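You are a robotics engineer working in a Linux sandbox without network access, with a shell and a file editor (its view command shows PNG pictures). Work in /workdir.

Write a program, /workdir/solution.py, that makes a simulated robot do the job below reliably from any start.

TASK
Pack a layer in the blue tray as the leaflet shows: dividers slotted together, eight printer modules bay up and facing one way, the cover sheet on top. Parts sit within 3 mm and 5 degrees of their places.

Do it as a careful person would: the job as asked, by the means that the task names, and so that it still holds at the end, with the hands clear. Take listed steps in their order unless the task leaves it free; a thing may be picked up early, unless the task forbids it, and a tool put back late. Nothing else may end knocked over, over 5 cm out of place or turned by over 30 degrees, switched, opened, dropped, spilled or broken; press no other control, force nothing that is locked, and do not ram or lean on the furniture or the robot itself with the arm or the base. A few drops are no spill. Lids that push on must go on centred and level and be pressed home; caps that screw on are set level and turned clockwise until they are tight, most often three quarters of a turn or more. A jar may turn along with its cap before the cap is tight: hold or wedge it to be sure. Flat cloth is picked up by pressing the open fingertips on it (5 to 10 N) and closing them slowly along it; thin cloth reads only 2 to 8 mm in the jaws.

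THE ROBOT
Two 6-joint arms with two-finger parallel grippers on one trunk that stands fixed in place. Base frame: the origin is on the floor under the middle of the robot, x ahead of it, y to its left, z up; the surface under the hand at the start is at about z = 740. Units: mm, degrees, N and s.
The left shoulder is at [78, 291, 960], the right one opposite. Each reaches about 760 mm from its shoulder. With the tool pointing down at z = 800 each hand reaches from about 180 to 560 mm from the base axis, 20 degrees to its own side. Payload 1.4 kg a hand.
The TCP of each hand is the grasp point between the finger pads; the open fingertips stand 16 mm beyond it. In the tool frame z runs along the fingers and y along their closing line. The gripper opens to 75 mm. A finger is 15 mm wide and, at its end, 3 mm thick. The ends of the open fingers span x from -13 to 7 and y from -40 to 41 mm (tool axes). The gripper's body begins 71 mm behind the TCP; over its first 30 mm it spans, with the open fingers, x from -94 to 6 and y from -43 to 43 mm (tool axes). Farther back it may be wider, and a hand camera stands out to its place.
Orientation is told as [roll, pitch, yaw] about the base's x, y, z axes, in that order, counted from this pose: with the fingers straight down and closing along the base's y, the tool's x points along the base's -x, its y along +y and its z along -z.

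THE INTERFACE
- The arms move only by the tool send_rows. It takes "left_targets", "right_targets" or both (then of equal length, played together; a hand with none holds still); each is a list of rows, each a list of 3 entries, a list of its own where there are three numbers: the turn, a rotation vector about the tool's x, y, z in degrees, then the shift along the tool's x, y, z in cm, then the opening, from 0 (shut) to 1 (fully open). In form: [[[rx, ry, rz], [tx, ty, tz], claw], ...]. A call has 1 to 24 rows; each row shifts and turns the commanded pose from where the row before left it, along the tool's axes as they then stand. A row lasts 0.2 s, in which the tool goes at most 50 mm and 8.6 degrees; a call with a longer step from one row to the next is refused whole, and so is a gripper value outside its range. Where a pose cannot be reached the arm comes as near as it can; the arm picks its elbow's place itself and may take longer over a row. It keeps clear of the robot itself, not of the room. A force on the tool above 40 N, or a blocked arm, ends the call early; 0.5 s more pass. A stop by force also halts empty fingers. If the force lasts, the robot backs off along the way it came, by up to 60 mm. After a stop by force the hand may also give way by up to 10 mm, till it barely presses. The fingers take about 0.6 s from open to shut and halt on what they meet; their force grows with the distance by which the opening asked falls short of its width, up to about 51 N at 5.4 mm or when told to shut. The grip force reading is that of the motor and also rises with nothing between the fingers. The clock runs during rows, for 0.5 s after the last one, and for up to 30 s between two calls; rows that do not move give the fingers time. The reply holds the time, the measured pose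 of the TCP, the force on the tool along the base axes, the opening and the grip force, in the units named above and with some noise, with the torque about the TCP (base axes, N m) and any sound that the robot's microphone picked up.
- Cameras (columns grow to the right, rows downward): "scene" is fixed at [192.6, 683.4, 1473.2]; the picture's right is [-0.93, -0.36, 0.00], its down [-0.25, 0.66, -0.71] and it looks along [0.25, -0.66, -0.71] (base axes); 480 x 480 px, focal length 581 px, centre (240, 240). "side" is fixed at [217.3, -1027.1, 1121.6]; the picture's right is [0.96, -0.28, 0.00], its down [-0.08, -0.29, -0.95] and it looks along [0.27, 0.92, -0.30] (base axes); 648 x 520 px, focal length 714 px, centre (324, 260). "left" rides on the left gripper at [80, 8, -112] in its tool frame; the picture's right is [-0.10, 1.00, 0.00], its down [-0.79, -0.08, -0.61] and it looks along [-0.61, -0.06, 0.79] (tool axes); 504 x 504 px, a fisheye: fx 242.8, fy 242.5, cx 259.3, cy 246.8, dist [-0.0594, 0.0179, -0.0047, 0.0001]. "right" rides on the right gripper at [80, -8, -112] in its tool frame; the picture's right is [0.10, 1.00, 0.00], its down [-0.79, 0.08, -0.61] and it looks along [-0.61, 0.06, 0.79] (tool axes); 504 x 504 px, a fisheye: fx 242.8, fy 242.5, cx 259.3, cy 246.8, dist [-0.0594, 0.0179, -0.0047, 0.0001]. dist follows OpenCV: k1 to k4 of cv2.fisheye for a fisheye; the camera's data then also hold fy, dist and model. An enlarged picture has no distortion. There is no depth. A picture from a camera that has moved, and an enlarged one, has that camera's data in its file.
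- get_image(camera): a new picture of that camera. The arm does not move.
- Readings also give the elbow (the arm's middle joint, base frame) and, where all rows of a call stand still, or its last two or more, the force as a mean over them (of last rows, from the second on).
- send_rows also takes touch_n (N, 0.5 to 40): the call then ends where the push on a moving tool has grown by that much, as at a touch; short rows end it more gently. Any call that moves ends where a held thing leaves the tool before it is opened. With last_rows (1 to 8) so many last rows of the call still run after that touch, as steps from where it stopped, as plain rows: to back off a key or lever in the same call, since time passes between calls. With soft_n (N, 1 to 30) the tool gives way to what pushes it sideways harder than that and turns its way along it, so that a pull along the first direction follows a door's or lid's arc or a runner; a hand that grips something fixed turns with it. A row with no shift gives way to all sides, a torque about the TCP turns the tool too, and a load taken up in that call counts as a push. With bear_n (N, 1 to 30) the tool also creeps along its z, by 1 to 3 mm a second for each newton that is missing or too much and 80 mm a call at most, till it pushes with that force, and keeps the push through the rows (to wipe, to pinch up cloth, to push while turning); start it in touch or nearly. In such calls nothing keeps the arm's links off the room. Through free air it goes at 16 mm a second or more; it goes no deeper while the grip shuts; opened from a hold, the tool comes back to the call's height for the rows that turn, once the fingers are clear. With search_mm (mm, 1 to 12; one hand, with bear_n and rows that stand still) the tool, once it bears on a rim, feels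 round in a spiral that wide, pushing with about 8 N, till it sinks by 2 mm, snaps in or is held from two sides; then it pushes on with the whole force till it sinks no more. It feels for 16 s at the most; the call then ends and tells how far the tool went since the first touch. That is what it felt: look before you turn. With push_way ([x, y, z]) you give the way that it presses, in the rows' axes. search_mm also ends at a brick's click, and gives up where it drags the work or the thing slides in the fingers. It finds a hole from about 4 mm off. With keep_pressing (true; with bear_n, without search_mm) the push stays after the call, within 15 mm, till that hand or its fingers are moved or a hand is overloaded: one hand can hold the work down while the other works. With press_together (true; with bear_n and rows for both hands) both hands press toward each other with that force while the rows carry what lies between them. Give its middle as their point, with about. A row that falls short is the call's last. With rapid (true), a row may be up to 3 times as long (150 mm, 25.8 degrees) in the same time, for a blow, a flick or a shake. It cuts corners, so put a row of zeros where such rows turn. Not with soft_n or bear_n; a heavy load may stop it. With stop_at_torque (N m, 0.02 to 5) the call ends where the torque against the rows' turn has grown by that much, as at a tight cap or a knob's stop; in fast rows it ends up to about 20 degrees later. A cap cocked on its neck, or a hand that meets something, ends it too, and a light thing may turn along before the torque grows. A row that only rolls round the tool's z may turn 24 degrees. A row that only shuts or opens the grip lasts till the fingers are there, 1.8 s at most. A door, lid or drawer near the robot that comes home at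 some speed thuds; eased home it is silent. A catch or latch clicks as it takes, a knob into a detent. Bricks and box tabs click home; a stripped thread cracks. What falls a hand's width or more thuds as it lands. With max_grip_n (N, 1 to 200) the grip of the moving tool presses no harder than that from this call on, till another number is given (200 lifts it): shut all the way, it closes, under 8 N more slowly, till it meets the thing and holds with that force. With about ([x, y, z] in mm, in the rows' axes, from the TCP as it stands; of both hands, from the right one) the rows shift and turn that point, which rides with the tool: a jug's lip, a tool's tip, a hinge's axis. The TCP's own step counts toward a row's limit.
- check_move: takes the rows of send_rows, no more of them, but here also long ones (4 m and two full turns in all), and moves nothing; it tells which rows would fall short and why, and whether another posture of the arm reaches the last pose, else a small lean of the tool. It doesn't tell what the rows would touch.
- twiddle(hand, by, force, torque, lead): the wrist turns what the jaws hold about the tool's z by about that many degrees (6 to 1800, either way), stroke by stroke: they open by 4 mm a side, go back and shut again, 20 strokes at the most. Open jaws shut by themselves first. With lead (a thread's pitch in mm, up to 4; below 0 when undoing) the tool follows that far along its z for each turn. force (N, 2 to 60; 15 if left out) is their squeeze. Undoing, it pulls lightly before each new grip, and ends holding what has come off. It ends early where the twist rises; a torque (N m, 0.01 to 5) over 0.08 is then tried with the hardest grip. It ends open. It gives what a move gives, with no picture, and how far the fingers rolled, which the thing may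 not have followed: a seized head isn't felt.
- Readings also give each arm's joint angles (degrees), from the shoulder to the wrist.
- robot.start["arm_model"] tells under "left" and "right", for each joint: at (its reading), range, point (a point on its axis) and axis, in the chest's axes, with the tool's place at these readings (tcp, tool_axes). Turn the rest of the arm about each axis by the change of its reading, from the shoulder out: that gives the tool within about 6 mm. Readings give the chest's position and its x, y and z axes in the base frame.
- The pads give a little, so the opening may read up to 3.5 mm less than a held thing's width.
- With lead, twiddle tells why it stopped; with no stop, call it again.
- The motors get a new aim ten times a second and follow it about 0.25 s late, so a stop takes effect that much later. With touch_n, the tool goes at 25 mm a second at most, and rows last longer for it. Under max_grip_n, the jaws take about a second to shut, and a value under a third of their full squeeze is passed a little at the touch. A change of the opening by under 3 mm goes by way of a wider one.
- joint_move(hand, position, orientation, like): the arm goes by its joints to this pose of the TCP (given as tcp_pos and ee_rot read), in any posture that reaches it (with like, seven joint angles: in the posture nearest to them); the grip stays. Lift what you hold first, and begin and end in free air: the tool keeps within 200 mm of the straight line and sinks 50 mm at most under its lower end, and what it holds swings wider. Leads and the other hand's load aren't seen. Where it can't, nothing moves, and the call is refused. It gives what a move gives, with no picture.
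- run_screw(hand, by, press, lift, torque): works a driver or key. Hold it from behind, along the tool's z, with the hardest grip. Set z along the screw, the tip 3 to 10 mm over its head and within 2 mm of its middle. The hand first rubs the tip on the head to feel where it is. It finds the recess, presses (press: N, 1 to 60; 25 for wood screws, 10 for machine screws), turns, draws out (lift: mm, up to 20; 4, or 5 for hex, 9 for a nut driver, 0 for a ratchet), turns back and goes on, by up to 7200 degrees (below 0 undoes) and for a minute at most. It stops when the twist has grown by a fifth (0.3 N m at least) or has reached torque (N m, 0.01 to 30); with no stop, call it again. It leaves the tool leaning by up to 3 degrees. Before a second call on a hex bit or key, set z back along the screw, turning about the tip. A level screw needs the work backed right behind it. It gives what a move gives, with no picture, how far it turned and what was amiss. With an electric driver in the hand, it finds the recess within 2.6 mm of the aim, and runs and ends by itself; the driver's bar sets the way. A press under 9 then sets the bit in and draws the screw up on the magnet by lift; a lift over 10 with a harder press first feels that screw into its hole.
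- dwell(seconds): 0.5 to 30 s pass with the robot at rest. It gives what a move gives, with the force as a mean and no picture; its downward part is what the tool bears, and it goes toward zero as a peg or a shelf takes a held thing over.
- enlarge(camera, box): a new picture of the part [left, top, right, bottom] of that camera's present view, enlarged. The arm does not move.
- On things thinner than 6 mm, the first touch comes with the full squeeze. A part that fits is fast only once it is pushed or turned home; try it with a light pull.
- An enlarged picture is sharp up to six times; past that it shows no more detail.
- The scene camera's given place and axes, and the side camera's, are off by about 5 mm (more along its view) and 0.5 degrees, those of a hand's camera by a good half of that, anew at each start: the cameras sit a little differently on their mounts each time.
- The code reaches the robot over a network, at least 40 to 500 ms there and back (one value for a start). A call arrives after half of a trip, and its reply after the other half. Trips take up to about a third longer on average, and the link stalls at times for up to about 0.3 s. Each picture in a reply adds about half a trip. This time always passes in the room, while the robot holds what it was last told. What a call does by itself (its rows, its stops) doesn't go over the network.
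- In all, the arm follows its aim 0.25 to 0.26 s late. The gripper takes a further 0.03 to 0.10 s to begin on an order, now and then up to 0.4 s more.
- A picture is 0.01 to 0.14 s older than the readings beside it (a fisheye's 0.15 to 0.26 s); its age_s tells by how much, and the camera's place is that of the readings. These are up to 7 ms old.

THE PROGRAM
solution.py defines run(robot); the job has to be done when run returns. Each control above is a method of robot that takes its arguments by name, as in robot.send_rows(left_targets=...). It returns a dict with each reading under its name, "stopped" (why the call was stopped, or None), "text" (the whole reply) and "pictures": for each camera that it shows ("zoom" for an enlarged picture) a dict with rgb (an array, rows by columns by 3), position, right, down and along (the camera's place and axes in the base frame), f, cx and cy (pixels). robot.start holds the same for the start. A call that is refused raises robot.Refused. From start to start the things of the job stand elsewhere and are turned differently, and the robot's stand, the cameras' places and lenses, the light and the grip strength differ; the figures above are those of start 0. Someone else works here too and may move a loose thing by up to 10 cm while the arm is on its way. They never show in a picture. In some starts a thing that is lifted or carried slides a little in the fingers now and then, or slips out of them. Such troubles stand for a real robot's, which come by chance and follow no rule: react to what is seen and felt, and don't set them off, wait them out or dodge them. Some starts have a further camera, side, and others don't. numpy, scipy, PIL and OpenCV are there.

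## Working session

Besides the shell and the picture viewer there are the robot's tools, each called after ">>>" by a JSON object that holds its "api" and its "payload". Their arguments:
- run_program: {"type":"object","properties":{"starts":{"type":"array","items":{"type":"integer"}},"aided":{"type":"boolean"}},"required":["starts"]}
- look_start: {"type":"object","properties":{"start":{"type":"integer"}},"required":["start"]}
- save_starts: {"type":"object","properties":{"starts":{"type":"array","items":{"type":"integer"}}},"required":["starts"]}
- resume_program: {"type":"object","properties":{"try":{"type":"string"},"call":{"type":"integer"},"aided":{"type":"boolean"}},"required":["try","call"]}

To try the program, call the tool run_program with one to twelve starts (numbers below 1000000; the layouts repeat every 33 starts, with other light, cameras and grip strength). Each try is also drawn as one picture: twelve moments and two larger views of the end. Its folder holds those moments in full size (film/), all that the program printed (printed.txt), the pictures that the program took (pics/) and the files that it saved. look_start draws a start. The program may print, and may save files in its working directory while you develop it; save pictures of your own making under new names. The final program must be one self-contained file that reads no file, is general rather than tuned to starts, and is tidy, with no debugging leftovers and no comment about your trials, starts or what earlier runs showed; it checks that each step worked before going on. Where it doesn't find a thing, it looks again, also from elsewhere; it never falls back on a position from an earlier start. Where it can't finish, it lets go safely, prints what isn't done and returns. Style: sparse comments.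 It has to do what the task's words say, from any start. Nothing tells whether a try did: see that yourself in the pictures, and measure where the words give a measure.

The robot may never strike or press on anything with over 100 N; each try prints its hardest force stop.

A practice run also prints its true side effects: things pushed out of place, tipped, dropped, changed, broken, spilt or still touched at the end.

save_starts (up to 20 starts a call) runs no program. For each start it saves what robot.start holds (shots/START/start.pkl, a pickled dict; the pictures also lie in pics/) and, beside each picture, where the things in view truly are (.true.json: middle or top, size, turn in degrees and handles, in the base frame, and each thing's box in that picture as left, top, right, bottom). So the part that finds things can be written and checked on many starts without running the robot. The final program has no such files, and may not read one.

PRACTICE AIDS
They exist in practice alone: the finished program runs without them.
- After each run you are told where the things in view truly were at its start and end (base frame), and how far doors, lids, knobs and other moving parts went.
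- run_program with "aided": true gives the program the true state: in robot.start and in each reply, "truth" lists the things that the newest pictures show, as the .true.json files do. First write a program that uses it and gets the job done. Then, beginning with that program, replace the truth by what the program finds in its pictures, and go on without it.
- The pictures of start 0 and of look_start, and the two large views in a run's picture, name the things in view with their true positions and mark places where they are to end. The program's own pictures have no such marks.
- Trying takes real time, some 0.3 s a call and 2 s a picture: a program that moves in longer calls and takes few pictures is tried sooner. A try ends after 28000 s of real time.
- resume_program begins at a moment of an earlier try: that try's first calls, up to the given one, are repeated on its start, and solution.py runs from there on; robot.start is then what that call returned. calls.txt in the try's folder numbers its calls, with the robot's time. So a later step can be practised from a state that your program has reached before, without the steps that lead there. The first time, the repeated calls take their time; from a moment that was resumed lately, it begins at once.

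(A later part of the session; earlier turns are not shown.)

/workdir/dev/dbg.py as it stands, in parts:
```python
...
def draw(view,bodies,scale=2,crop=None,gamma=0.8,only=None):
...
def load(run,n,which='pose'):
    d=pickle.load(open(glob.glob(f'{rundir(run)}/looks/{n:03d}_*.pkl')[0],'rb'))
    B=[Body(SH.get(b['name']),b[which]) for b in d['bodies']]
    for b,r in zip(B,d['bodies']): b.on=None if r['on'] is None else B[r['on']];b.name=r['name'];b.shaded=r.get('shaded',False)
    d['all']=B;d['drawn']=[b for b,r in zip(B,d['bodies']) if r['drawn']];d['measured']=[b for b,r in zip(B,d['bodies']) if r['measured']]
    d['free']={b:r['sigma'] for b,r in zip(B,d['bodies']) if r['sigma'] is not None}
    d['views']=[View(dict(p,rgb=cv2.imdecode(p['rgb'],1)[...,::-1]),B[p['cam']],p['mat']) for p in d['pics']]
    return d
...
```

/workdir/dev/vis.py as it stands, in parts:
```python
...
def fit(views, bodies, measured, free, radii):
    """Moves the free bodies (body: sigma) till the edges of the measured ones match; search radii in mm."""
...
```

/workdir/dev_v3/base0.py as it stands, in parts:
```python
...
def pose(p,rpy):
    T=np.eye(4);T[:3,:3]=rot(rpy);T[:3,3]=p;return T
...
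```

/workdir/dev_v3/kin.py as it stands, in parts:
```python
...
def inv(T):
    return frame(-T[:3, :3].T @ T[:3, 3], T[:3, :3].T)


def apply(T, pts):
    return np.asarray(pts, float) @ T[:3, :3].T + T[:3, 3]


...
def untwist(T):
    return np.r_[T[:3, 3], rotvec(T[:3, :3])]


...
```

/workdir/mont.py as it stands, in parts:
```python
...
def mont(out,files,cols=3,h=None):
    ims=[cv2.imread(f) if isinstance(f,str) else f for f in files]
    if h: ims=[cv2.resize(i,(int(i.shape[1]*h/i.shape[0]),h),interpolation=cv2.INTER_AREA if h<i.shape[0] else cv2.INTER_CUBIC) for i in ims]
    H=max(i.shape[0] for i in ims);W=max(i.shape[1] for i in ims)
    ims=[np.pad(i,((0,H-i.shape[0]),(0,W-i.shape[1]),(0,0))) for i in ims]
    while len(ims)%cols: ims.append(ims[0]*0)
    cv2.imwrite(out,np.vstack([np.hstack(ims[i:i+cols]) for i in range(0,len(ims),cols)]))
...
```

```bash
cd /workdir && for s in 99 102 107 112; do echo == $s; cat runs/019_start$s/printed.txt | cut -c1-900; done; grep -v '^      [A-Z]' runs/019_start107/log.txt | grep -v 'look ' | grep -v nudge | sed -n '/STEP module 1/,$p' | cut -c1-220 | head -70
```

```text
== 99
L2 S2 S2 S2 rc rc [a module was not where it had been] [a cell is out of reach] [a cell is out of reach] [a cell is out of reach] [a cell is out of reach] Not done (a cell is out of reach): module 1, module 2, module 3, module 4, module 5, module 6, module 7, module 8, checking the modules, the cover
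rc [a module does not go into its cell] rc [a module was lost from sight] rc [a module was lost from sight] rc [a module was lost from sight] rc [a module was lost from sight] Not done (a module was lost from sight): module 2, module 3, module 4, module 5, module 6, module 7, module 8, checking the modules, the cover
lc rc [a module was not where it had been] lc [a module does not go into its cell] lc [a module does not go into its cell] lc [a module does not go into its cell] lc [a module does not go into its cell] Not done (a module does not go into its cell): module 3, module 4, module 5, module 6, module 7, module 8, checking the modules, the cover
lc rc [a module was not where it had been] [a cell is out of reach] [a cell is out of reach] [a cell is out of reach] [a cell is out of reach] Not done (a cell is out of reach): module 4, module 5, module 6, module 7, module 8, checking the modules, the cover
rc rc [a module was not where it had been] rc [a module was not where it had been] [a cell is out of reach] [a cell is out of reach] [a cell is out of reach] Not done (a cell is out of reach): module 5, module 6, module 7, module 8, checking the modules, the cover
rc [a module needs another grip] rc [a module was not where it had been] rc [a module was not where it had been] rc [a module was not where it had been] rc [a module was not where it had been] Not done (a module was not where it had been): module 6, module 7, module 8, checking the modules, the cover
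rc [a module was not where it had been] lc rc [a module was not where it had been] lc [a module was not where it had been] rc [a module was not where it had been] rc [a module needs another grip] Not done (a module needs another grip): module 7, module 8, checking the modules, the cover
rc [a module was not where it had been] rc lc [a module was not where it had been] [a cell is out of reach] [a cell is out of reach] [a cell is out of reach] Not done (a cell is out of reach): module 8, checking the modules, the cover
rc [a module was not where it had been] [a cell is out of reach] [a cell is out of reach] [a cell is out of reach] [a cell is out of reach] Not done (a cell is out of reach): checking the modules, the cover
t 3373 
D [-1.  0. 15.]/0/0 [-1.  0. 15.]/-90/1 [81. -1. 15.]/-90/0 [-82.   1.  15.]/-90/0 
M [-123.  -33.   20.]/1/0 [124.  38.  20.]/-1/0 [-43.  37.  20.]/3/0 [-125.   39.   20.]/-4/0 [-41. -38.  20.]/0/0 
C [-1.  0. 37.]/-180/0
== 102
[the right arm fell short] L1 L0 L2 S2 S2 S2 rc rc rc rc [a module was not where it had been] lr rc [a module was not where it had been] rc [a module does not go into its cell] rc [a module does not go into its cell] rc [a module does not go into its cell] Not done (a module does not go into its cell): module 1, module 2, module 3, module 4, module 5, module 6, module 7, module 8, checking the modules, the cover
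rc rc rc [a module was not where it had been] lr rc [a module does not go into its cell] rc [a module does not go into its cell] rc [a module does not go into its cell] rc [a module does not go into its cell] Not done (a module does not go into its cell): module 2, module 3, module 4, module 5, module 6, module 7, module 8, checking the modules, the cover
rc rc [a module was not where it had been] [a cell is out of reach] [a cell is out of reach] [a cell is out of reach] [a cell is out of reach] Not done (a cell is out of reach): module 3, module 4, module 5, module 6, module 7, module 8, checking the modules, the cover
lc [a module was not where it had been] lc [a module was not where it had been] lc [a module was not where it had been] lc [a module was not where it had been] lc [a module was not where it had been] Not done (a module was not where it had been): module 4, module 5, module 6, module 7, module 8, checking the modules, the cover
lr rc [a place is out of the right arm's reach] rr rc rc [a module was not where it had been] [a cell is out of reach] [a cell is out of reach] [a cell is out of reach] Not done (a cell is out of reach): module 5, module 6, module 7, module 8, checking the modules, the cover
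lr rc [a module was lost from sight] rc [the right arm fell short] rr rc rc [a module was not where it had been] lr rc [a module does not go into its cell] rc [a module does not go into its cell] Not done (a module does not go into its cell): module 6, module 7, module 8, checking the modules, the cover
rc rc rc rc [a module was not where it had been] [a cell is out of reach] [a cell is out of reach] [a cell is out of reach] [a cell is out of reach] Not done (a cell is out of reach): module 7, module 8, checking the modules, the cover
lr [a module was not where it had been] rc [a module was not where it had been] lc [a module does not go into its cell] lc [a module does not go into its cell] lc [a module does not go into its cell] Not done (a module does not go into its cell): module 8, checking the modules, the cover
rc [a module was not where it had been] [no module can be brought to its cell] [no module can be brought to its cell] [the right arm fell short] [no module can be brought to its cell] Not done (no module can be brought to its cell): checking the modules, the cover
t 3492 
D [ 1. -0. 15.]/0/1 [ 1. -0. 15.]/-90/0 [83. -0. 15.]/-90/0 [-81.   1.  15.]/-90/0 
M [46. 39. 20.]/0/0 [-39.  35.  20.]/2/0 [123.  35.  20.]/4/0 [ 42. -36.  20.]/3/0 [-36. -31.  20.]/0/0 [124. -34.  20.]/2/0 
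C [ 0.  2. 37.]/0/0
== 107
L2 S2 S2 S2 rc rc [a module does not sit in the fingers as it should] [a cell is out of reach] [a cell is out of reach] [a cell is out of reach] [a cell is out of reach] Not done (a cell is out of reach): module 1, module 2, module 3, module 4, module 5, module 6, module 7, module 8, checking the modules, the cover
rc [a module was lost from sight] rc [a module was lost from sight] rc [a module was lost from sight] rc [a module was lost from sight] rc [a module was lost from sight] Not done (a module was lost from sight): module 2, module 3, module 4, module 5, module 6, module 7, module 8, checking the modules, the cover
rc [a module was not where it had been] rc [a module was lost from sight] rc [a module does not go into its cell] rc [a module was lost from sight] rc [a module was lost from sight] Not done (a module was lost from sight): module 3, module 4, module 5, module 6, module 7, module 8, checking the modules, the cover
rc rc [a module was not where it had been] [a cell is out of reach] [a cell is out of reach] [a cell is out of reach] [a cell is out of reach] Not done (a cell is out of reach): module 4, module 5, module 6, module 7, module 8, checking the modules, the cover
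rc rc [a module was lost from sight] rc [a module was lost from sight] rc [a module was lost from sight] rc [a module was lost from sight] rc [a module was lost from sight] Not done (a module was lost from sight): module 5, module 6, module 7, module 8, checking the modules, the cover
rc [a module was not where it had been] rc [a module was lost from sight] rc [a module was lost from sight] rc [a module does not go into its cell] rr rc [a module was lost from sight] Not done (a module was lost from sight): module 6, module 7, module 8, checking the modules, the cover
rc [a module was lost from sight] rc rc [a module was not where it had been] lc [a module was lost from sight] lc [a module was lost from sight] lc [a module was lost from sight] Not done (a module was lost from sight): module 7, module 8, checking the modules, the cover
lc [a module was lost from sight] lc [a module was lost from sight] lc [a module was lost from sight] lc [a module was lost from sight] lc [a module was lost from sight] Not done (a module was lost from sight): module 8, checking the modules, the cover
[a cell is out of reach] [a cell is out of reach] [a cell is out of reach] [a cell is out of reach] [a cell is out of reach] Not done (a cell is out of reach): checking the modules, the cover
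t 2331 
D [-0.  0. 15.]/0/0 [ 1. -0. 15.]/-90/0 [83.  1. 15.]/-90/0 [-81.  -0.  15.]/-90/0 
M [-38. -33.  20.]/-2/0 [122.  41.  20.]/2/0 [125. -32.  20.]/1/0 
C [ 0.  3. 37.]/-179/0
== 112
L2 S2 S2 S2 rc rc [a module was not where it had been] lr rc [a module does not go into its cell] rc [a module does not go into its cell] rc [a module does not go into its cell] rc [a module does not go into its cell] Not done (a module does not go into its cell): module 1, module 2, module 3, module 4, module 5, module 6, module 7, module 8, checking the modules, the cover
rc [a module was lost from sight] rc [a module was lost from sight] rc [a place is out of the right arm's reach] [no module can be brought to its cell] [no module can be brought to its cell] Not done (no module can be brought to its cell): module 2, module 3, module 4, module 5, module 6, module 7, module 8, checking the modules, the cover
rc [a module was not where it had been] rc [a module was lost from sight] rc [a module does not go into its cell] rc [a module does not go into its cell] rc [a module was lost from sight] Not done (a module was lost from sight): module 3, module 4, module 5, module 6, module 7, module 8, checking the modules, the cover
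rc [a module was not where it had been] rc lc [a module was not where it had been] lc [a module does not go into its cell] lc [a module was lost from sight] lc [a module does not go into its cell] Not done (a module does not go into its cell): module 4, module 5, module 6, module 7, module 8, checking the modules, the cover
rc [a module was not where it had been] rc [a module needs another grip] rc rc [a module was not where it had been] [a cell is out of reach] [a cell is out of reach] Not done (a cell is out of reach): module 5, module 6, module 7, module 8, checking the modules, the cover
lc [a module was not where it had been] lc [a module was not where it had been] lc [a module was not where it had been] lc [a module was not where it had been] lc [a module was not where it had been] Not done (a module was not where it had been): module 6, module 7, module 8, checking the modules, the cover
lc rc [a module was lost from sight] rc [a module does not go into its cell] rc [a module was lost from sight] rc [a place is out of the right arm's reach] [no module can be brought to its cell] Not done (no module can be brought to its cell): module 7, module 8, checking the modules, the cover
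lc [a module was lost from sight] lc [a module was lost from sight] lc [a module was lost from sight] lc [a module was lost from sight] lc [a module was lost from sight] Not done (a module was lost from sight): module 8, checking the modules, the cover
[a cell is out of reach] [a cell is out of reach] [a cell is out of reach] [a cell is out of reach] [a cell is out of reach] Not done (a cell is out of reach): checking the modules, the cover
t 3020 
D [ 1. -0. 15.]/0/0 [ 0.  0. 15.]/-90/0 [82. -1. 15.]/-90/0 [-82.  -0.  15.]/-90/2 
M [122.  37.  20.]/0/0 [-43. -32.  20.]/1/0 [127. -33.  20.]/1/0 
C [ 0.  2. 37.]/-180/0
[224 359] STEP module 1
[224 359] MOVE 0 right cell 0.0 [435.59  47.79 760.57] -89.18 grip 3.5 0.0 [ 515.33 -320.67  760.  ]
[229 368]    at module [10.1   1.89  5.31  0.65 -1.49 -0.26] [0.95 0.71 0.65] vs truth [-5.37  5.62  6.67] yaw 0.6 tilt 0
[233 375]    gripped 3.5 [ 1.09 -0.68 -0.26  0.16  0.12 -0.04]
[235 377]    held [ 0.96 -0.12 -0.77 -0.14 -0.11 -0.03] [0.91 0.81 0.74]
[239 383]    watch [-1.32 -2.85 53.78  1.06 -0.66 -0.73] [0.74 0.8  0.69] [0.93 0.92 0.95]
[242 389]    watch [-3.37  2.21 21.26  0.74  3.11 -0.04] [0.93 0.85 0.87] [0.93 0.9  0.9 ]
[243 389]    watch [-3.48  2.55 20.95  0.71  3.8   0.31] [0.93 0.88 0.91] [0.93 0.89 0.89]
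[248 398]    watch [-1.82  1.38  4.94 -1.56 -0.94  1.44] [0.69 0.84 0.87] [0.96 0.91 0.9 ]
[253 405]    watch [-2.03 -1.08  4.93  4.78 -7.7  -5.4 ] [0.73 0.75 0.76] [0.96 0.91 0.91]
[255 411]    watch [ 0.42  2.46  8.5  -3.43  2.02  2.12] [0.77 0.82 0.86] [0.42 0.96 0.89]
[260 418]    watch [-1.41  2.94  5.9  -1.41  0.35  0.74] [0.82 0.82 0.85] [0.4  0.93 0.92]
[262 420]    watch [-1.8   2.36  5.25  0.48  0.25  0.04] [0.81 0.82 0.91] [0.54 0.89 0.91]
[267 428]    watch [-0.3   2.64  4.77  0.06 -0.3  -0.42] [0.74 0.84 0.93] [0.76 0.88 0.92]
[273 435]    packed 0 True [ 0.15  0.25  4.67  0.73 -1.69  0.1 ] [0.49 0.37 0.38] [122.  37.  20.]/1/0
[273 435] MOVE 0 right cell 0.0 [ 514.23 -323.09  764.67] -86.82 grip 3.5 0.0 [ 513.97 -322.95  760.  ]
[277 441]    at module [-0.21 -3.39  2.51  2.16 -0.93 -1.1 ] [0.79 0.62 0.67] vs truth [-3.2   5.01  7.13] yaw -0.9 tilt 0
[281 449]    gripped 3.4 [-0.33  0.66 -0.09 -0.17  0.49 -0.14]
[286 457] TROUBLE fill_cell (0,) a module does not sit in the fingers as it should
[287 459] TROUBLE fill_cell (0,) a cell is out of reach
[287 459] TROUBLE fill_cell (0,) a cell is out of reach
[287 459] TROUBLE fill_cell (0,) a cell is out of reach
[287 459] TROUBLE fill_cell (0,) a cell is out of reach
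[288 462] STEP module 2
[288 462] MOVE 1 right cell 0.0 [352.47  34.32 767.58] -85.71 grip 3.5 0.0 [ 509.61 -240.67  760.  ]
[291 468]    at module [-2.84 -3.19 -0.56 -2.43 -2.08 -1.69] [0.98 0.76 0.7 ] vs truth [-5.91  6.94  8.02] yaw 0.6 tilt 0
[295 476]    gripped 3.5 [-0.29  0.49  0.1   0.42  0.34 -0.08]
[297 477]    held [-0.62 -1.99 -1.39  0.39  0.83  0.1 ] [0.97 0.77 0.7 ]
[301 483]    watch [ 5.47 -3.27 50.76  1.21  0.54  0.77] [0.78 0.74 0.69] [0.78 0.91 0.74]
[305 491]    watch [-1.29 -4.41  9.87 -1.95 -2.71 -4.19] [0.56 0.65 0.77] [0.89 0.87 0.81]
[310 501]    watch [-0.77 -7.32 13.16  0.37  0.64  0.84] [0.5  0.66 0.57] [0.91 0.87 0.79]
[314 511]    watch [-0.54  4.6  22.26 -9.56 -4.78 -2.66] [0.75 0.32 0.47] [0.72 0.88 0.72]
[315 511] TROUBLE fill_cell (1,) a module was lost from sight
[316 520] MOVE 1 right cell 0 [ 516.02 -238.38  818.73] -89.34 grip 3.3 0 [ 510.51 -240.11  760.  ]
[319 522]    watch [ 3.31 -0.15 44.64  9.13  6.12  6.23] [0.4  0.57 0.47] [0.88 0.89 0.81]
[323 533]    watch [-1.76 -4.38 10.37 -1.34 -1.07 -2.5 ] [0.53 0.55 0.74] [0.91 0.85 0.78]
[328 543]    watch [-1.03 -6.   11.13 -2.32 -0.3  -1.31] [0.66 0.77 0.8 ] [0.91 0.87 0.81]
[331 548] TROUBLE fill_cell (1,) a module was lost from sight
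[332 554] MOVE 1 right cell 0 [ 510.44 -239.66  815.23] -87.2 grip 3.3 0 [ 511.31 -239.54  760.  ]
[335 555]    watch [ 2.04  0.76 48.88 -1.17 -3.3  -2.67] [0.66 0.65 0.58] [0.9  0.91 0.84]
[338 565]    watch [ 1.51  1.14 17.25 -2.68  0.07  1.68] [0.41 0.29 0.45] [0.9  0.87 0.78]
[339 565]    watch [ 1.71  0.83 17.83 -3.57  0.15  1.69] [0.49 0.28 0.44] [0.9  0.87 0.79]
[342 578] TROUBLE fill_cell (1,) a module was lost from sight
[343 585] MOVE 1 right cell 0 [ 512.99 -241.43  811.61] -87.11 grip 3.2 0 [ 511.57 -240.    760.  ]
[346 587]    watch [ 1.46 -4.08 45.07  8.64  3.91  2.74] [0.57 0.66 0.57] [0.87 0.88 0.79]
[350 597]    watch [-1.89 -7.84 17.84 15.49 -2.54 -0.12] [0.65 0.44 0.53] [0.73 0.86 0.73]
[351 597]    watch [ -3.58 -11.6   21.87   6.53  -3.5   -1.55] [0.57 0.53 0.52] [0.82 0.87 0.76]
[357 614]    watch [  0.6    3.37  30.62 -20.88  -0.37   0.69] [0.68 0.35 0.4 ] [0.72 0.89 0.76]
[358 614]    watch [  0.63   2.64  31.03 -21.5   -0.56   0.63] [0.57 0.85 0.89] [0.75 0.88 0.75]
[364 632] TROUBLE fill_cell (1,) a module was lost from sight
[365 637] MOVE 1 right cell 0 [ 512.1  -239.95  811.59] -86.76 grip 3.4 0 [ 512.34 -240.81  760.  ]
[368 639] TROUBLE fill_cell (1,) a module was lost from sight
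[374 659] STEP module 3
[374 659] MOVE 2 right cell 0.0 [339.08  43.18 779.88] -87.57 grip 3.5 0.0 [ 509.34 -158.48  760.  ]
[377 665] vantage left 360 58 137.38
[381 674] candidate 1.36 [348.08 203.68] True 0.69 3.59 vs truth [-11.13   4.03   5.33] yaw 0.5 tilt 3
[382 674] candidate 1.33 [549.08 242.68] True 0.81 0.45 vs truth [-17.03   5.37  10.26] yaw 0.5 tilt 0
[383 674] candidate 1.3 [357.08  38.68] True 0.87 0.2 vs truth [-6.32  8.98  7.79] yaw 0.5 tilt 0
[384 674] candidate 1.22 [532.58 143.68] False 0.52 0.0 vs truth [ 3.58  8.68 -2.  ] yaw -1.0 tilt 0
[385 674] candidate 0.88 [243.08 -99.32] False 0.05 0.0 vs truth [-19.92  -1.32   1.  ] yaw -4.5 tilt 0
[386 674] candidate 0.72 [558.08 200.68] False 0.12 0.0 vs truth [  2.08 -35.32   1.  ] yaw 4.0 tilt 0
[387 674] candidate 0.67 [399.08  37.18] False 0.06 0.0 vs truth [42.08  4.18 -2.  ] yaw -2.0 tilt 0
[388 674] candidate 0.65 [628.58 119.68] False 0.19 0.0 vs truth [-32.42  30.68   1.  ] yaw 47.0 tilt 0
[389 674] candidate 0.63 [ 249.08 -141.32] False 0.06 0.0 vs truth [-13.92 -43.32   1.  ] yaw -4.5 tilt 0
[390 674] candidate 0.62 [574.58 142.18] False 0.17 0.0 vs truth [45.58  7.18 -2.  ] yaw -1.0 tilt 0
[390 674] vantage left 360 58 163.44
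[393 684] candidate 1.31 [518.5 145. ] True 0.79 1.41 vs truth [-16.19  11.4    4.28] yaw 0.6 tilt 0
[394 684] candidate 1.27 [254.5 -86. ] False 0.41 0.0 vs truth [-8.5 12.   1. ] yaw 3.0 tilt 0
[395 684] candidate 1.22 [638.5 101.5] True 0.77 0.6 vs truth [-20.43  12.54   2.45] yaw 0.3 tilt 0
[396 684] candidate 1.0 [520.   53.5] True 0.67 0.38 vs truth [-13.88  12.76   0.79] yaw 0.1 tilt 0
```

View /workdir/start0/pics/000_scene.png

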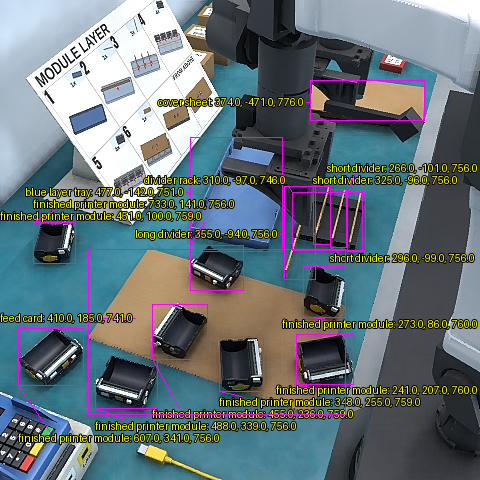

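```bash
cd /workdir && cat dev/fitmod.py | head -90; python - <<'E'
import pickle,collections
idx=pickle.load(open('dev/idx.pkl','rb'));print(len(idx),idx[0]);print(collections.Counter((i['run'],i['tag']) for i in idx))
E
```

```text
import sys;sys.path.insert(0,'/workdir/dev')
from dbg import *
from shapes import prism,circle
S0,O0=1.026,np.array([0.48,-1.2,-0.65])
TH={}
def parts(th):
    def p(n,v,ax):
        if n not in th: th[n]=(v-(O0[ax] if ax>0 else 0))*S0
        return th[n]
    def q(n,y,z): return (p(n+'y',y,1),p(n+'z',z,2))
    def X(n,v): return p(n,v,0)
    def Y(n,v): return p(n,v,1)
    def Z(n,v): return p(n,v,2)
    zb,zt,zm=Z('zb',-16),Z('zt',14.4),Z('zm',11.4)
    A,B,C,D,E=(Y('Ay',7.8),zb),(Y('By',-15.2),zb),q('C',-24.1,-11.3),q('D',-29.8,-.8),q('E',-30,9.5)
    F,G,H,I,J,K=(Y('Fy',-25.3),zt),(Y('Gy',-13.2),zt),(Y('Hy',-10.8),zm),(Y('Iy',5.2),zm),(Y('Jy',7.8),zt),(Y('Ky',21.6),zt)
    L,M,N=q('L',24.7,11.3),q('M',24.9,-5.3),q('N',10.1,-8.1)
    xi,xo=X('xi',30),X('xo',32)
    plate=([A,B,C,D,E,H,(N[0],zm),N],[N,M,L,K,J,I],[E,F,G,H])
    out=[(prism(0,(xi*s,xo*s),pl),DARK) for pl in plate for s in(-1,1)]
    bay=[q('b0',-28.7,11.5),q('b1',-28.9,0),q('b2',-27,-5.5),q('b3',-23.5,-10.3),q('b4',-19.3,-13.2),q('b5',-14.5,-15),q('b6',7,-15.2),q('b7',9,-7),q('b8',9,10.5)]
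    xb,y0,y1,z1,z0=X('xbar',27.2),Y('bar0',19),Y('bar1',23.6),Z('bartop',13.7),Z('barlow',8.6)
    out+=[(prism(0,(-xi-1,xi+1),bay),DARK),(box((-xi-1,xi+1),(8,Y('hy',22.6)),(Z('hz',-7.6),10.5)),DARK),
          (box((-xb,xb),(y0,y1-1),(10,z1-.2)),DARK),(box((-xb,xb),(y0,y1),(z1-.2,z1)),WHITE),(box((-xb,xb),(y1-1,y1),(z0,z1)),WHITE),
          (box((-7.5,3),(22,27.5),(-2.5,7)),MIXED),(box((-20.5,-14),(22,30),(0,7)),MIXED),(box((13,24),(22,27),(-.5,6)),MIXED),
          (box((xo,X('lx',35)),(Y('ly0',11.7),Y('ly1',20.2)),(Z('lz0',9),Z('lz1',14))),WHITE),
          (prism(0,(-37.5,-32),circle(12.7,9.9,3.5,6)),MIXED),(prism(0,(-37.5,-32),circle(19.9,2.1,4.8,6)),MIXED),
          (box((-36,-32),(-12.5,-4.7),(-2.6,7.9)),MIXED),(box((32,36),(-16.2,8.4),(-8.4,5.4)),MIXED),(box((-35,-20),(14,24),(-9,-4)),MIXED),
          (box((-X('Bx',35),-xi),(Y('By0',-3.2),Y('By1',3.8)),(Z('Bz0',-2),Z('Bz1',8.8))),DARK)]
    for s in(-1,1):
        out+=[(box((xi*s,X('Ax',34.8)*s),(Y('Ay0',-22.1),Y('Ay1',-12.8)),(Z('Az0',1.8),Z('Az1',9.5))),DARK),
              (box((xi*s,X('Cx',34.8)*s),(Y('Cy0',12.8),Y('Cy1',22.4)),(Z('Cz0',-4),Z('Cz1',6))),DARK),
              (box((28.8*s,30.9*s),(11,25.2),(11,15)),MIXED)]
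    return out
def flatv(th): return np.vstack([v for v,_ in parts(th)])
def track(sh,th):
    V=flatv(th);names=list(th);dV=np.stack([flatv({**th,n:th[n]+1})-V for n in names],-1)
    segs=[];o=0
    for v,_ in parts(th):
        segs+=[(o+a,o+b) for a in range(len(v)) for b in range(a)];o+=len(v)
    a,b=np.array(segs).T;d=V[b]-V[a];L=np.linalg.norm(d,axis=1)+1e-9;out={}
    for p,t in zip(sh.point,sh.tangent):
        s=np.clip(((p-V[a])*d).sum(1)/L**2,0,1);e=np.linalg.norm(V[a]+s[:,None]*d-p,axis=1)+1-np.abs(d@t)/L;k=e.argmin()
        out[p.tobytes()]=dV[a[k]]*(1-s[k])+dV[b[k]]*s[k]
    return names,out
def tray_truth(truth):
    t=[t for t in truth if 'layer tray' in t['name']];return frame([*t[0]['centre'][:2],740],rz(t[0]['yaw']%180-180))
if __name__=='__main__':
    idx=pickle.load(open('dev/idx.pkl','rb'));data=[];rng=np.random.default_rng(0)
    def rescale(h,m):
        eye=h['views'][0].camera.world[:3,3];W=m.world@frame(O0);W[:3,3]=eye+S0*(W[:3,3]-eye);m.pose=m.pose@inv(m.world)@W
    for i,j in pickle.load(open('dev/pairs.pkl','rb')):
        h=load(i['run'],i['n']);m=h['measured'][0];d=load(j['run'],j['n']);tray=[x for x in d['measured'] if x.name=='TRAY'][0]
        c=apply(inv(d['views'][0].camera.world)@tray.world@inv(tray_truth(d['truth'])),j['truth']['centre']);rescale(h,m);data.append((h,m,c))
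    c=[i for i in idx if i['tag']=='module' and np.linalg.norm(i['err'])<25 and abs(i['yaw'])<4 and i['truth']['centre'][2]!=760]
    for az in range(0,360,30):
        k=[i for i in c if abs(wrap(np.degrees(np.arctan2(i['eye'][1],i['eye'][0]))-az))<15];k.sort(key=lambda i:np.linalg.norm(i['eye'])+rng.uniform(0,60))
        for i in k[:9]:
            h=load(i['run'],i['n']);m=h['measured'][0];rescale(h,m);data.append((h,m,None))
    th={};parts(th);th0=dict(th)
    for it in range(5):
        sh=Shape(parts(th),2.5);names,dP=track(sh,th);n=len(names)
        H=np.eye(n)/1.0**2;g=(np.array([th0[k]-th[k] for k in names]))/1.0**2;sc=[];ce=[]
        for h,m,c in data:
            m.shape=sh;v=h['views'][0];B=[b for b in h['drawn'] if b.name!='MODULE' or b is m]
            fit([v],B,[m],{m:np.array([9,9,9,9,9,9.])},(3,1.8,1.2) if it==0 else (1.5,1.2));sc.append(m.score)
            if m.score<.6: continue
            C=inv(v.camera.world);T=C@m.world
            pts,uv,nor,kind,reach=outline(v,sh,T,[(b.shape,C@b.world) for b in B])
            e,ok,w=match_edges(v,uv,nor,kind,2.0*v.f[0]/reach);_,own=pixel_jacobian(v,T,pts,nor);k=reach/v.f[0]
            e=e*k;own=own*k[:,None];Jt=np.einsum('nk,nkp->np',own[:,:3],np.array([dP[p.tobytes()] for p in pts]))
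            w=w*ok/(0.3**2+e**2)/10;J=np.c_[Jt,own];Hh=(J.T*w)@J;gg=J.T@(w*e)
            if c is not None:
                r=apply(inv(T),c);ce.append(r);ww=1/(0.9**2+r@r/3);Hh[n:n+3,n:n+3]+=np.eye(3)*ww;gg[n:n+3]+=ww*r
            Q=np.linalg.inv(Hh[n:,n:]+1e-4*np.eye(6));H+=Hh[:n,:n]-Hh[:n,n:]@Q@Hh[n:,:n];g+=gg[:n]-Hh[:n,n:]@Q@gg[n:]
        x=np.linalg.solve(H,g);print(it,np.percentile(sc,[10,25,50,75]),np.median(ce,0),np.median(np.abs(ce),0),np.abs(x).max(),flush=True)
        for k,d in zip(names,x): th[k]+=d
    sd=np.sqrt(np.diag(np.linalg.inv(H)))
    print(' '.join('%s=%.1f(%+.1f%s)'%(k,th[k],th[k]-th0[k],'?' if s>.5 else '') for k,s in zip(names,sd)));pickle.dump(th,open('dev/th.pkl','wb'))
    ims=[]
    for h,m,c in data[len(data)-108::9]:
        m.shape=Shape(parts(th),2.5);v=h['views'][0];B=[b for b in h['drawn'] if b.name!='MODULE' or b is m];fit([v],B,[m],{m:np.array([9.]*6)},(3,1.8,1.2));uv=v.pixels(m.corners)
        ims.append(draw(v,B,2,[*uv.min(0),*uv.max(0)],0.6,only=[m]))
    mont('m.png',ims,4,460)
6120 {'run': '019_start101', 'n': 16, 'tag': 'module', 'eye': array([-106.86036652,   60.5773062 ,  287.70768472]), 'truth': {'name': 'finished printer module', 'centre': [367.0, 187.0, 756.0], 'size': [71.0, 60.0, 32.0], 'yaw': 5.0, 'tilt': 0, 'foot_top_z': [740.0, 772.0]}, 'err': array([3.16719226, 3.0497666 , 6.88700595]), 'yaw': 0.0766661363828689}
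Counter({('019_start102', 'module'): 1165, ('019_start99', 'module'): 1133, ('019_start101', 'module'): 857, ('019_start112', 'module'): 633, ('019_start120', 'watch'): 510, ('019_start120', 'module'): 496, ('019_start107', 'module'): 248, ('019_start102', 'watch'): 231, ('019_start101', 'watch'): 208, ('019_start112', 'watch'): 177, ('019_start107', 'watch'): 132, ('019_start99', 'watch'): 112, ('019_start120', 'packed'): 60, ('019_start120', 'held'): 57, ('019_start102', 'held'): 22, ('019_start101', 'held'): 18, ('019_start107', 'held'): 12, ('019_start102', 'packed'): 11, ('019_start112', 'held'): 11, ('019_start99', 'held'): 8, ('019_start99', 'packed'): 6, ('019_start101', 'packed'): 5, ('019_start107', 'packed'): 4, ('019_start112', 'packed'): 4})
```

```bash
cd /workdir && cat > dev/heldfit.py <<'E'
import sys;sys.path.insert(0,'/workdir/dev')
from dbg import *
from shapes import *
NEAR=(8,5,3,1.8,1.2)
idx=pickle.load(open('dev/idx.pkl','rb'));out=[];last=None;ims=[]
for k,i in enumerate(idx):
    if i['tag']=='held' and idx[k-1]['tag']!='held':
        d=load(i['run'],i['n'],'before');m=d['measured'][0];plan=m.pose.copy()
        B=[b for b in d['drawn'] if b.name!='MODULE' or b is m]
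        fit(d['views'],B,[m],{m:np.array([4,4,4,7,7,7.])},(12,)+NEAR);ref=m.pose.copy();s=m.shares.copy()
        tip=apply(inv(ref),[0,0,16]);ax=inv(ref)[:3,1]
        j=k
        while j<len(idx) and idx[j]['tag']=='held': j+=1
        txt=''
        if idx[j]['tag']=='watch':
            w=load(i['run'],idx[j]['n'],'before');m2=[b for b in w['measured'] if b.name=='MODULE'][0];m2.pose=ref.copy()
            B2=[b for b in w['drawn'] if b.name!='MODULE' or b is m2]
            fit(w['views'],B2,[m2],{m2:np.array([.7,.7,.7,1.5,1.5,1.5])},(3,1.8,1.2,1.2));txt='%s %s'%(untwist(inv(ref)@m2.pose).round(1),m2.shares[:2])
        print(i['run'][-3:],i['n'],'tip',tip.round(1),'ax',np.degrees(ax*(np.abs(ax)<.7)).round(0),s[:2],m.seen,'|',txt)
        if min(s[:2])<.65 and len(ims)<12: ims.append(draw(d['views'][0],B,1,only=[m],gamma=.6));cv2.putText(ims[-1],'%s %d'%(i['run'][-3:],i['n']),(8,34),0,1,(0,255,255),2)
mont('m.png',ims,4,480)
E
python dev/heldfit.py | cut -c1-150 | awk 'NR%2==0'
```

```text
101 469 tip [ 33.4 -13.9   8.5] ax [-0. -0. -0.] [0.87 0.98] 118 | [ 0.4 -0.1 -0.3 -0.6 -0.1  0.2] [0.81 0.65]
101 1372 tip [-33.   -7.3   4.9] ax [-0.  1. -0.] [0.86 0.81] 139 | [-0.1  0.3 -0.   0.3  0.4  0.6] [0.93 0.78]
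101 1667 tip [-3.3 18.9  8.2] ax [-1.  0. -2.] [0.93 0.87] 169 | [ 0.   0.1 -0.5  1.6  0.4 -0.2] [0.48 0.86]
101 2163 tip [ 4.  18.2  5.1] ax [-0.  0. -3.] [0.64 0.93] 130 | 
101 2203 tip [ 0.3 18.4  5.7] ax [-1.  0. -4.] [0.89 0.94] 131 | [-0.   0.1 -0.9  2.4  0.4 -0.1] [0.83 0.88]
101 2592 tip [ 33.6 -12.4   8.3] ax [-0. -2.  3.] [0.59 0.82] 113 | 
101 2608 tip [ 33.3 -14.5   8.1] ax [-0.  0. -0.] [0.87 0.96] 116 | [ 0.3 -0.1 -0.3 -0.6  0.2  0.6] [0.58 0.89]
101 2721 tip [ 32.6 -12.6  10.2] ax [-0.  1.  0.] [0.85 0.87] 137 | [-0.1 -0.  -0.3  0.5  0.  -0.4] [0.84 0.94]
101 3335 tip [ 33.3 -14.7   8.8] ax [-0.  0. -0.] [0.87 0.98] 116 | [ 0.4  0.  -0.2 -0.9 -0.3  0.5] [0.78 0.76]
102 260 tip [32.3 -7.   6.9] ax [-0.  3. -1.] [0.45 0.21] 131 | [ 0.6  0.2 -0.3 -0.8 -0.  -0.4] [0.25 0.24]
102 505 tip [33.2 -2.9  4. ] ax [0. 1. 0.] [0.77 0.89] 138 | [-0.1  0.1 -0.6  0.4 -0.1  0.3] [0.82 0.9 ]
102 823 tip [33.2 -9.6  8.6] ax [-0. -0.  0.] [0.81 0.94] 121 | [ 0.1  0.2 -0.4 -0.7 -0.5  0. ] [0.82 0.74]
102 1111 tip [33.3 -4.   4.8] ax [0. 1. 1.] [0.73 0.89] 137 | [-0.1  0.2 -0.5  0.7 -0.4  0.3] [0.8  0.86]
102 1178 tip [ 33.1 -11.2   9. ] ax [-0.  0. -0.] [0.81 0.95] 116 | [ 0.1  0.3 -0.3 -0.5 -0.6 -0.1] [0.74 0.76]
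102 2453 tip [ 33.6 -13.8  10.7] ax [-0. -0. -1.] [0.89 0.97] 115 | [ 0.1  0.2 -0.3 -0.8 -0.3  0.6] [0.61 0.87]
102 2739 tip [-33.2  -3.1   5.5] ax [ 0. -0. -0.] [0.91 0.85] 139 | [-0.1  0.2 -0.4  0.9  0.   0.1] [0.96 0.95]
102 2813 tip [-33.2 -12.3   7.7] ax [-0.  0. -0.] [0.98 0.97] 149 | [ 0.2  0.2 -0.3 -0.7  0.2 -0.1] [0.58 0.79]
102 3115 tip [ 33.4 -14.4   8.3] ax [-0. -0. -0.] [0.84 0.94] 112 | [ 0.2  0.3 -0.2 -1.  -0.7  0.7] [0.53 0.74]
102 3221 tip [ 33.5 -10.8   9.5] ax [-0. -0. -0.] [0.9  0.94] 123 | [ 0.3  0.1 -0.5  0.1 -0.2  0.1] [0.82 0.94]
102 3942 tip [  1.  -27.8   6.4] ax [0. 0. 8.] [0.54 0.82] 109 | [ 0.3  0.  -0.5 -0.  -0.5  0.1] [0.7  0.81]
107 133 tip [28.9 -2.7  5.1] ax [-0. -1. -1.] [0.33 0.76] 104 | 
107 445 tip [ 33.2 -10.3  10.6] ax [-0. -0.  0.] [0.92 0.96] 104 | [ 0.2 -0.3 -0.4  0.3 -0.2 -0.2] [0.78 0.96]
107 642 tip [33.  -8.3 10.1] ax [-0. -0.  0.] [0.84 0.94] 114 | [ 0.2 -0.1 -0.5  0.5 -0.   0.1] [0.87 0.79]
107 958 tip [ 6.5 18.9  9. ] ax [-1. -0. -3.] [0.92 0.96] 176 | [ 0.1  0.3 -0.7  1.1 -0.1  0.1] [0.96 0.99]
107 1072 tip [ 33.1 -12.5  10.7] ax [-0.  0. -0.] [0.72 0.86] 102 | [ 0.3 -0.2 -0.5 -0.  -0.2  0. ] [0.63 0.93]
107 1392 tip [-33.2 -13.9   8.8] ax [-0. -0. -0.] [0.97 0.97] 130 | [ 0.4  0.3 -0.5 -0.6  0.5  0.2] [0.71 0.75]
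112 321 tip [33.2 -4.3  6.2] ax [ 0.  0. -0.] [0.9  0.98] 138 | [-0.1  0.  -0.2  0.7  0.   0.3] [0.95 0.97]
112 368 tip [ 33.4 -15.1   9.7] ax [-0. -0. -1.] [0.81 0.95] 102 | [ 0.2  0.3 -0.5 -1.3 -1.1  0.7] [0.68 0.86]
112 786 tip [ 33.1 -12.6   9.4] ax [-0. -0. -0.] [0.79 0.97] 107 | [ 0.1  0.3 -0.4 -0.5 -0.9  0.1] [0.7  0.94]
112 1283 tip [-33.2  -3.    6. ] ax [-0. -0. -0.] [0.84 0.64] 149 | [ 0.2  0.1 -0.2 -0.6 -0.4 -0.4] [0.89 0.88]
112 2384 tip [ 29.1 -11.9   7.1] ax [-0.  2. -3.] [0.62 0.76] 118 | [-0.2  0.3 -0.3 -0.9 -0.4  0.5] [0.5  0.83]
120 458 tip [ 33.4 -12.6   9.1] ax [-0. -0. -0.] [0.94 0.82] 113 | [ 0.2  0.2 -0.5 -0.2 -0.3  0.1] [0.83 0.98]
120 496 tip [ 33.2 -12.4  10. ] ax [-0. -0.  0.] [0.83 0.98] 111 | [ 0.   0.2 -0.4 -0.4  0.1  0.3] [0.75 0.92]
120 535 tip [ 33.3 -11.6   9.7] ax [-0. -0.  0.] [0.79 0.96] 112 | [ 0.1  0.3 -0.3 -0.5  0.2  0.3] [0.72 0.92]
120 751 tip [33.4 -6.   6.8] ax [-0. -0. -0.] [0.94 0.92] 132 | [ 0.2  0.3 -0.3 -0.6 -1.3  0.1] [0.7  0.69]
120 840 tip [ 32.1 -11.5  11.1] ax [-0.  0.  0.] [0.66 0.86] 99 | [-0.   0.3 -0.3 -0.5  0.1  0.4] [0.75 0.94]
120 884 tip [ 33.3 -13.2  10.2] ax [-0. -0.  0.] [0.85 0.96] 111 | [ 0.1  0.2 -0.4 -0.1 -0.1  0.1] [0.75 0.92]
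120 920 tip [ 32.1 -14.    9.7] ax [-0.  1.  1.] [0.68 0.88] 100 | [-0.   0.2 -0.3 -0.1  0.1  0.1] [0.75 0.95]
120 964 tip [ 31.2 -13.7   9.4] ax [-0.  1. -1.] [0.75 0.88] 103 | [ 0.   0.2 -0.3 -0.  -0.2  0.1] [0.64 0.88]
120 1017 tip [ 29.1 -11.6   5.9] ax [-0.  2. -0.] [0.53 0.72] 115 | [-0.1  0.2 -0.1  0.   0.2  0.3] [0.58 0.74]
120 1065 tip [ 33.4 -13.7   9.5] ax [-0. -0. -0.] [0.86 0.96] 112 | [ 0.2  0.2 -0.4 -0.2 -0.3  0.2] [0.75 0.9 ]
120 1103 tip [ 33.4 -13.5   9.2] ax [-0. -0. -0.] [0.85 0.97] 113 | [ 0.2  0.2 -0.4 -0.2 -0.2  0.2] [0.72 0.91]
120 1146 tip [ 33.2 -13.1  10.7] ax [-0. -0.  0.] [0.8  0.95] 111 | [ 0.   0.2 -0.3 -0.2 -0.   0.3] [0.76 0.91]
120 1207 tip [ 33.4 -13.8   9.4] ax [-0. -0. -0.] [0.85 0.97] 112 | [ 0.2  0.2 -0.4 -0.2 -0.3  0.1] [0.75 0.87]
120 1249 tip [ 33.2 -11.3  10.8] ax [-0. -0.  1.] [0.81 0.96] 114 | [ 0.   0.2 -0.2 -0.4  0.   0.2] [0.78 0.94]
120 1285 tip [ 33.5 -13.9   8.9] ax [-0. -0. -0.] [0.85 0.96] 112 | [ 0.2  0.1 -0.3 -0.2 -0.3  0.2] [0.76 0.9 ]
120 1323 tip [ 30.4 -11.8   8.6] ax [-0.  2. -1.] [0.76 0.83] 106 | [-0.   0.3 -0.3 -0.2 -0.3 -0.2] [0.61 0.87]
120 1362 tip [ 33.4 -11.6   9. ] ax [-0. -0. -0.] [0.86 0.94] 114 | [ 0.1  0.2 -0.5 -0.3 -0.1  0.2] [0.72 0.92]
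120 1402 tip [ 30.4 -11.4   9. ] ax [-0.  2. -1.] [0.83 0.83] 104 | [-0.   0.2 -0.4 -0.1 -0.1 -0.1] [0.56 0.84]
120 1438 tip [ 33.4 -13.1  10.8] ax [-0. -0.  0.] [0.85 0.96] 113 | [ 0.1  0.2 -0.3 -0.3 -0.2  0.2] [0.75 0.9 ]
120 1648 tip [-33.1 -14.8   9.6] ax [-0. -0.  0.] [0.92 0.96] 124 | [ 0.2  0.2 -0.6 -0.   0.3 -0.1] [0.72 0.83]
120 1701 tip [-33.6 -14.2  10.5] ax [-0.  0. -0.] [0.79 0.87] 125 | [ 0.1  0.1 -0.5 -0.4 -0.  -0.5] [0.77 0.82]
120 2159 tip [-3.7 18.8  7.6] ax [-1.  0. -1.] [0.93 0.99] 156 | [-0.2 -0.1 -0.4  1.   0.8 -0.5] [0.85 0.98]
120 2632 tip [ 33.5 -14.9   8.3] ax [-0. -0. -0.] [0.77 0.94] 113 | [ 0.3  0.2 -0.5 -0.  -0.2  0.4] [0.58 0.82]
120 2672 tip [ 33.3 -13.    9.4] ax [-0. -0. -0.] [0.76 0.93] 113 | [ 0.1  0.2 -0.5 -0.3 -0.2  0.2] [0.56 0.8 ]
120 2715 tip [ 33.4 -13.7   8.4] ax [-0. -0. -0.] [0.71 0.9 ] 114 | [ 0.3  0.1 -0.4 -0.1 -0.3  0.2] [0.56 0.81]
120 2765 tip [ 33.5 -14.2   8. ] ax [-0. -1. -0.] [0.63 0.93] 114 | [ 0.6  0.2 -0.5  0.3 -0.4  0.6] [0.53 0.83]
120 2807 tip [33.7 -9.9  5.7] ax [-0. -2.  1.] [0.62 0.83] 111 | [ 0.1  0.3 -0.4 -0.3 -0.5  0. ] [0.35 0.69]
120 2847 tip [ 33.9 -10.6   5.8] ax [-0. -3.  2.] [0.6 0.8] 109 | [ 0.3  0.4 -0.3  0.1 -0.8  0.5] [0.33 0.66]
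120 2901 tip [ 33.3 -14.   10.3] ax [-0. -0. -0.] [0.73 0.95] 112 | 
t99 294 tip [ -6.6 -27.7   6.6] ax [0. 0. 3.] [0.93 0.93] 151 | [-0.  -1.1 -1.7 -2.1 -0.2 -0.7] [0.81 0.79]
t99 618 tip [-33.5  -8.3   7.6] ax [-0.  1.  0.] [0.68 0.93] 137 | [-0.   0.4 -0.  -0.3  1.5 -0.1] [0.56 0.77]
t99 937 tip [-3.3 18.8  7.4] ax [-1.  0. -1.] [0.81 0.98] 155 | [ 0.   0.  -1.   2.   0.6 -0.3] [0.84 0.98]
t99 3361 tip [ 28.4 -16.4   8.6] ax [-0.  2. -1.] [0.66 0.84] 125 | [ 0.2  0.1 -0.7 -0.9 -0.4  0.7] [0.46 0.75]
```

```bash
cd /workdir && grep -h -E 'slide|rack vs|pull|STEP div|gripped' runs/019_start120/log.txt | head -40 | cut -c1-160; for s in 99 101 102 107 112; do echo $s; grep -h -E 'slide|pull' runs/019_start$s/log.txt; done; ls runs/019_start120; cat dev/coverfit.py
```

```text
[100 168] rack vs truth [-9.54  2.14 -6.  ] yaw 0.3 tilt 0
[100 168] pull 0
[100 168] STEP divider 1
[108 184] gripped 1.8 0 [ 0.25  0.15  0.01 -0.07  0.21 -0.1 ]
[952 1304] STEP divider 2
[960 1319] gripped 2.2 -5 [-2.49 -0.69  1.57  0.02 -0.08 -0.27]
[961 1324] slide [38.44  0.    0.  ] [3.67 0.   0.  ]
[991 1367] STEP divider 3
[1027 1432] gripped 1.9 -5 [-1.77 -2.62  0.09  0.43 -0.57 -0.08]
[1028 1434] slide [11.78  0.    0.  ] [-1.27 -1.23 -0.  ]
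[1074 1501] STEP divider 4
[1089 1528] gripped 1.9 -13 [-1.97 -1.42 -0.27  0.09  0.05 -0.18]
[1161 1633]    gripped 3.5 [-0.38  0.56  0.97  0.04 -0.01 -0.25]
[1207 1699]    gripped 3.2 [-0.41 -0.27  1.21 -0.04 -0.25  0.03]
[1257 1770]    gripped 3.3 [-1.32  0.8   0.55 -0.12 -0.27 -0.19]
[1305 1839]    gripped 3.5 [ 0.38  0.19  1.05 -0.15 -0.24  0.03]
[1355 1911]    gripped 3.5 [-1.31  0.44  0.83 -0.14 -0.65 -0.06]
[1404 1981]    gripped 3.3 [-0.2   0.41  1.    0.03 -0.2  -0.02]
[1502 2086]    gripped 3.5 [ 0.11 -0.73  0.87  0.3   0.26 -0.16]
[1570 2207]    gripped 3.1 [ 1.84 -0.52 -0.68  0.13  0.22  0.18]
[1618 2293]    gripped 3.5 [-2.1   0.81  0.2   0.15 -0.4   0.01]
[1661 2356]    gripped 3.2 [-0.    0.35 -0.72 -0.11  0.1  -0.16]
[1703 2415]    gripped 3.3 [-0.96  0.75 -1.15 -0.2  -0.06  0.08]
[1746 2475]    gripped 3.5 [-0.78  0.06  0.25 -0.07 -0.06 -0.03]
[1790 2536]    gripped 3.3 [ 0.82 -0.08  0.25  0.02  0.33 -0.12]
[1836 2605]    gripped 3.5 [-0.34 -0.44 -0.53 -0.1   0.01  0.17]
[1879 2665]    gripped 3.2 [ 0.57  0.    0.33  0.12  0.   -0.03]
[1925 2733]    gripped 3.3 [ 0.43  0.65 -1.09 -0.08  0.15 -0.18]
[1966 2793]    gripped 3.4 [ 0.31 -0.49  0.12 -0.01 -0.08 -0.06]
[2013 2861]    gripped 3.4 [ 0.15  0.2  -0.43  0.01 -0.06 -0.11]
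[2055 2920]    gripped 3.3 [ 0.77 -0.2  -0.01 -0.07 -0.03 -0.1 ]
[2096 2977]    gripped 3.5 [-0.73  1.04 -0.59 -0.06 -0.07 -0.02]
[2143 3043]    gripped 3.4 [ 0.55 -0.53 -0.32  0.03  0.02  0.05]
[2186 3103]    gripped 3.2 [ 0.15 -0.8   0.32  0.12  0.33  0.06]
[2234 3172]    gripped 3.2 [-0.64  1.05 -0.18 -0.12  0.18 -0.11]
[2281 3246]    gripped 3.7 [ 0.29 -0.33 -0.22 -0.05 -0.01  0.02]
[2327 3315]    gripped 3.3 [ 0.28 -0.14  0.27  0.12  0.18 -0.14]
[2371 3379]    gripped 3.2 [-0.62  0.19 -0.86 -0.04 -0.21  0.02]
[2411 3435]    gripped 3.5 [-1.56 -0.59 -0.36  0.01 -0.27  0.19]
[2456 3499]    gripped 3.4 [-0.22  0.36 -0.74 -0.13 -0.07  0.02]
99
[69 129] pull 0
101
[116 171] pull 0
[163 254] slide [30.  0.  0.] [24.61  1.91  0.  ]
[164 258] slide [30.  0.  0.] [-0.85 -0.7   0.  ]
102
[113 131] pull 36
[119 145] slide [-34.22 -11.18   0.  ] [-5.71 -1.46  0.  ]
[120 147] slide [-34.22 -11.18   0.  ] [-0.41 -0.32  0.  ]
107
[68 114] pull 0
112
[76 132] pull 0
calls.txt
film
film.png
log.txt
looks
moves.pkl
pics
printed.txt
solution.py
states
import sys;sys.path.insert(0,'/workdir/dev')
from stripfit import *
for opt in sys.argv[1:]:
  vis.OPT.update(eval(opt));print(opt);ims=[]
  for run in ('19_120','19_99','19_107','19_112','19_102'):
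    E=[]
    for n in looks(run,('cover',),6):
        d=load(run,n)
        if len(d['views'])<2: continue
        tray=[x for x in d['measured'] if x.name=='TRAY'][0];s=[x for x in d['free'] if x.name=='COVER'][0]
        for _ in range(2): refit(d,(5,3,1.8,1.2))
        T=tray_truth(d['truth']);p=(inv(tray.world)@s.world)[:3,3]
        e=min((p-apply(inv(T),t['centre']) for t in d['truth'] if 'cover sheet' in t['name']),key=np.linalg.norm)
        print(run,n,e,tray.shares[:2],tray.seen,s.shares[:2])
    if len(ims)<4: ims+=[draw(v,d['drawn'],2,only=d['measured']) for v in d['views']]
  mont('m.png',ims,2,900)
```

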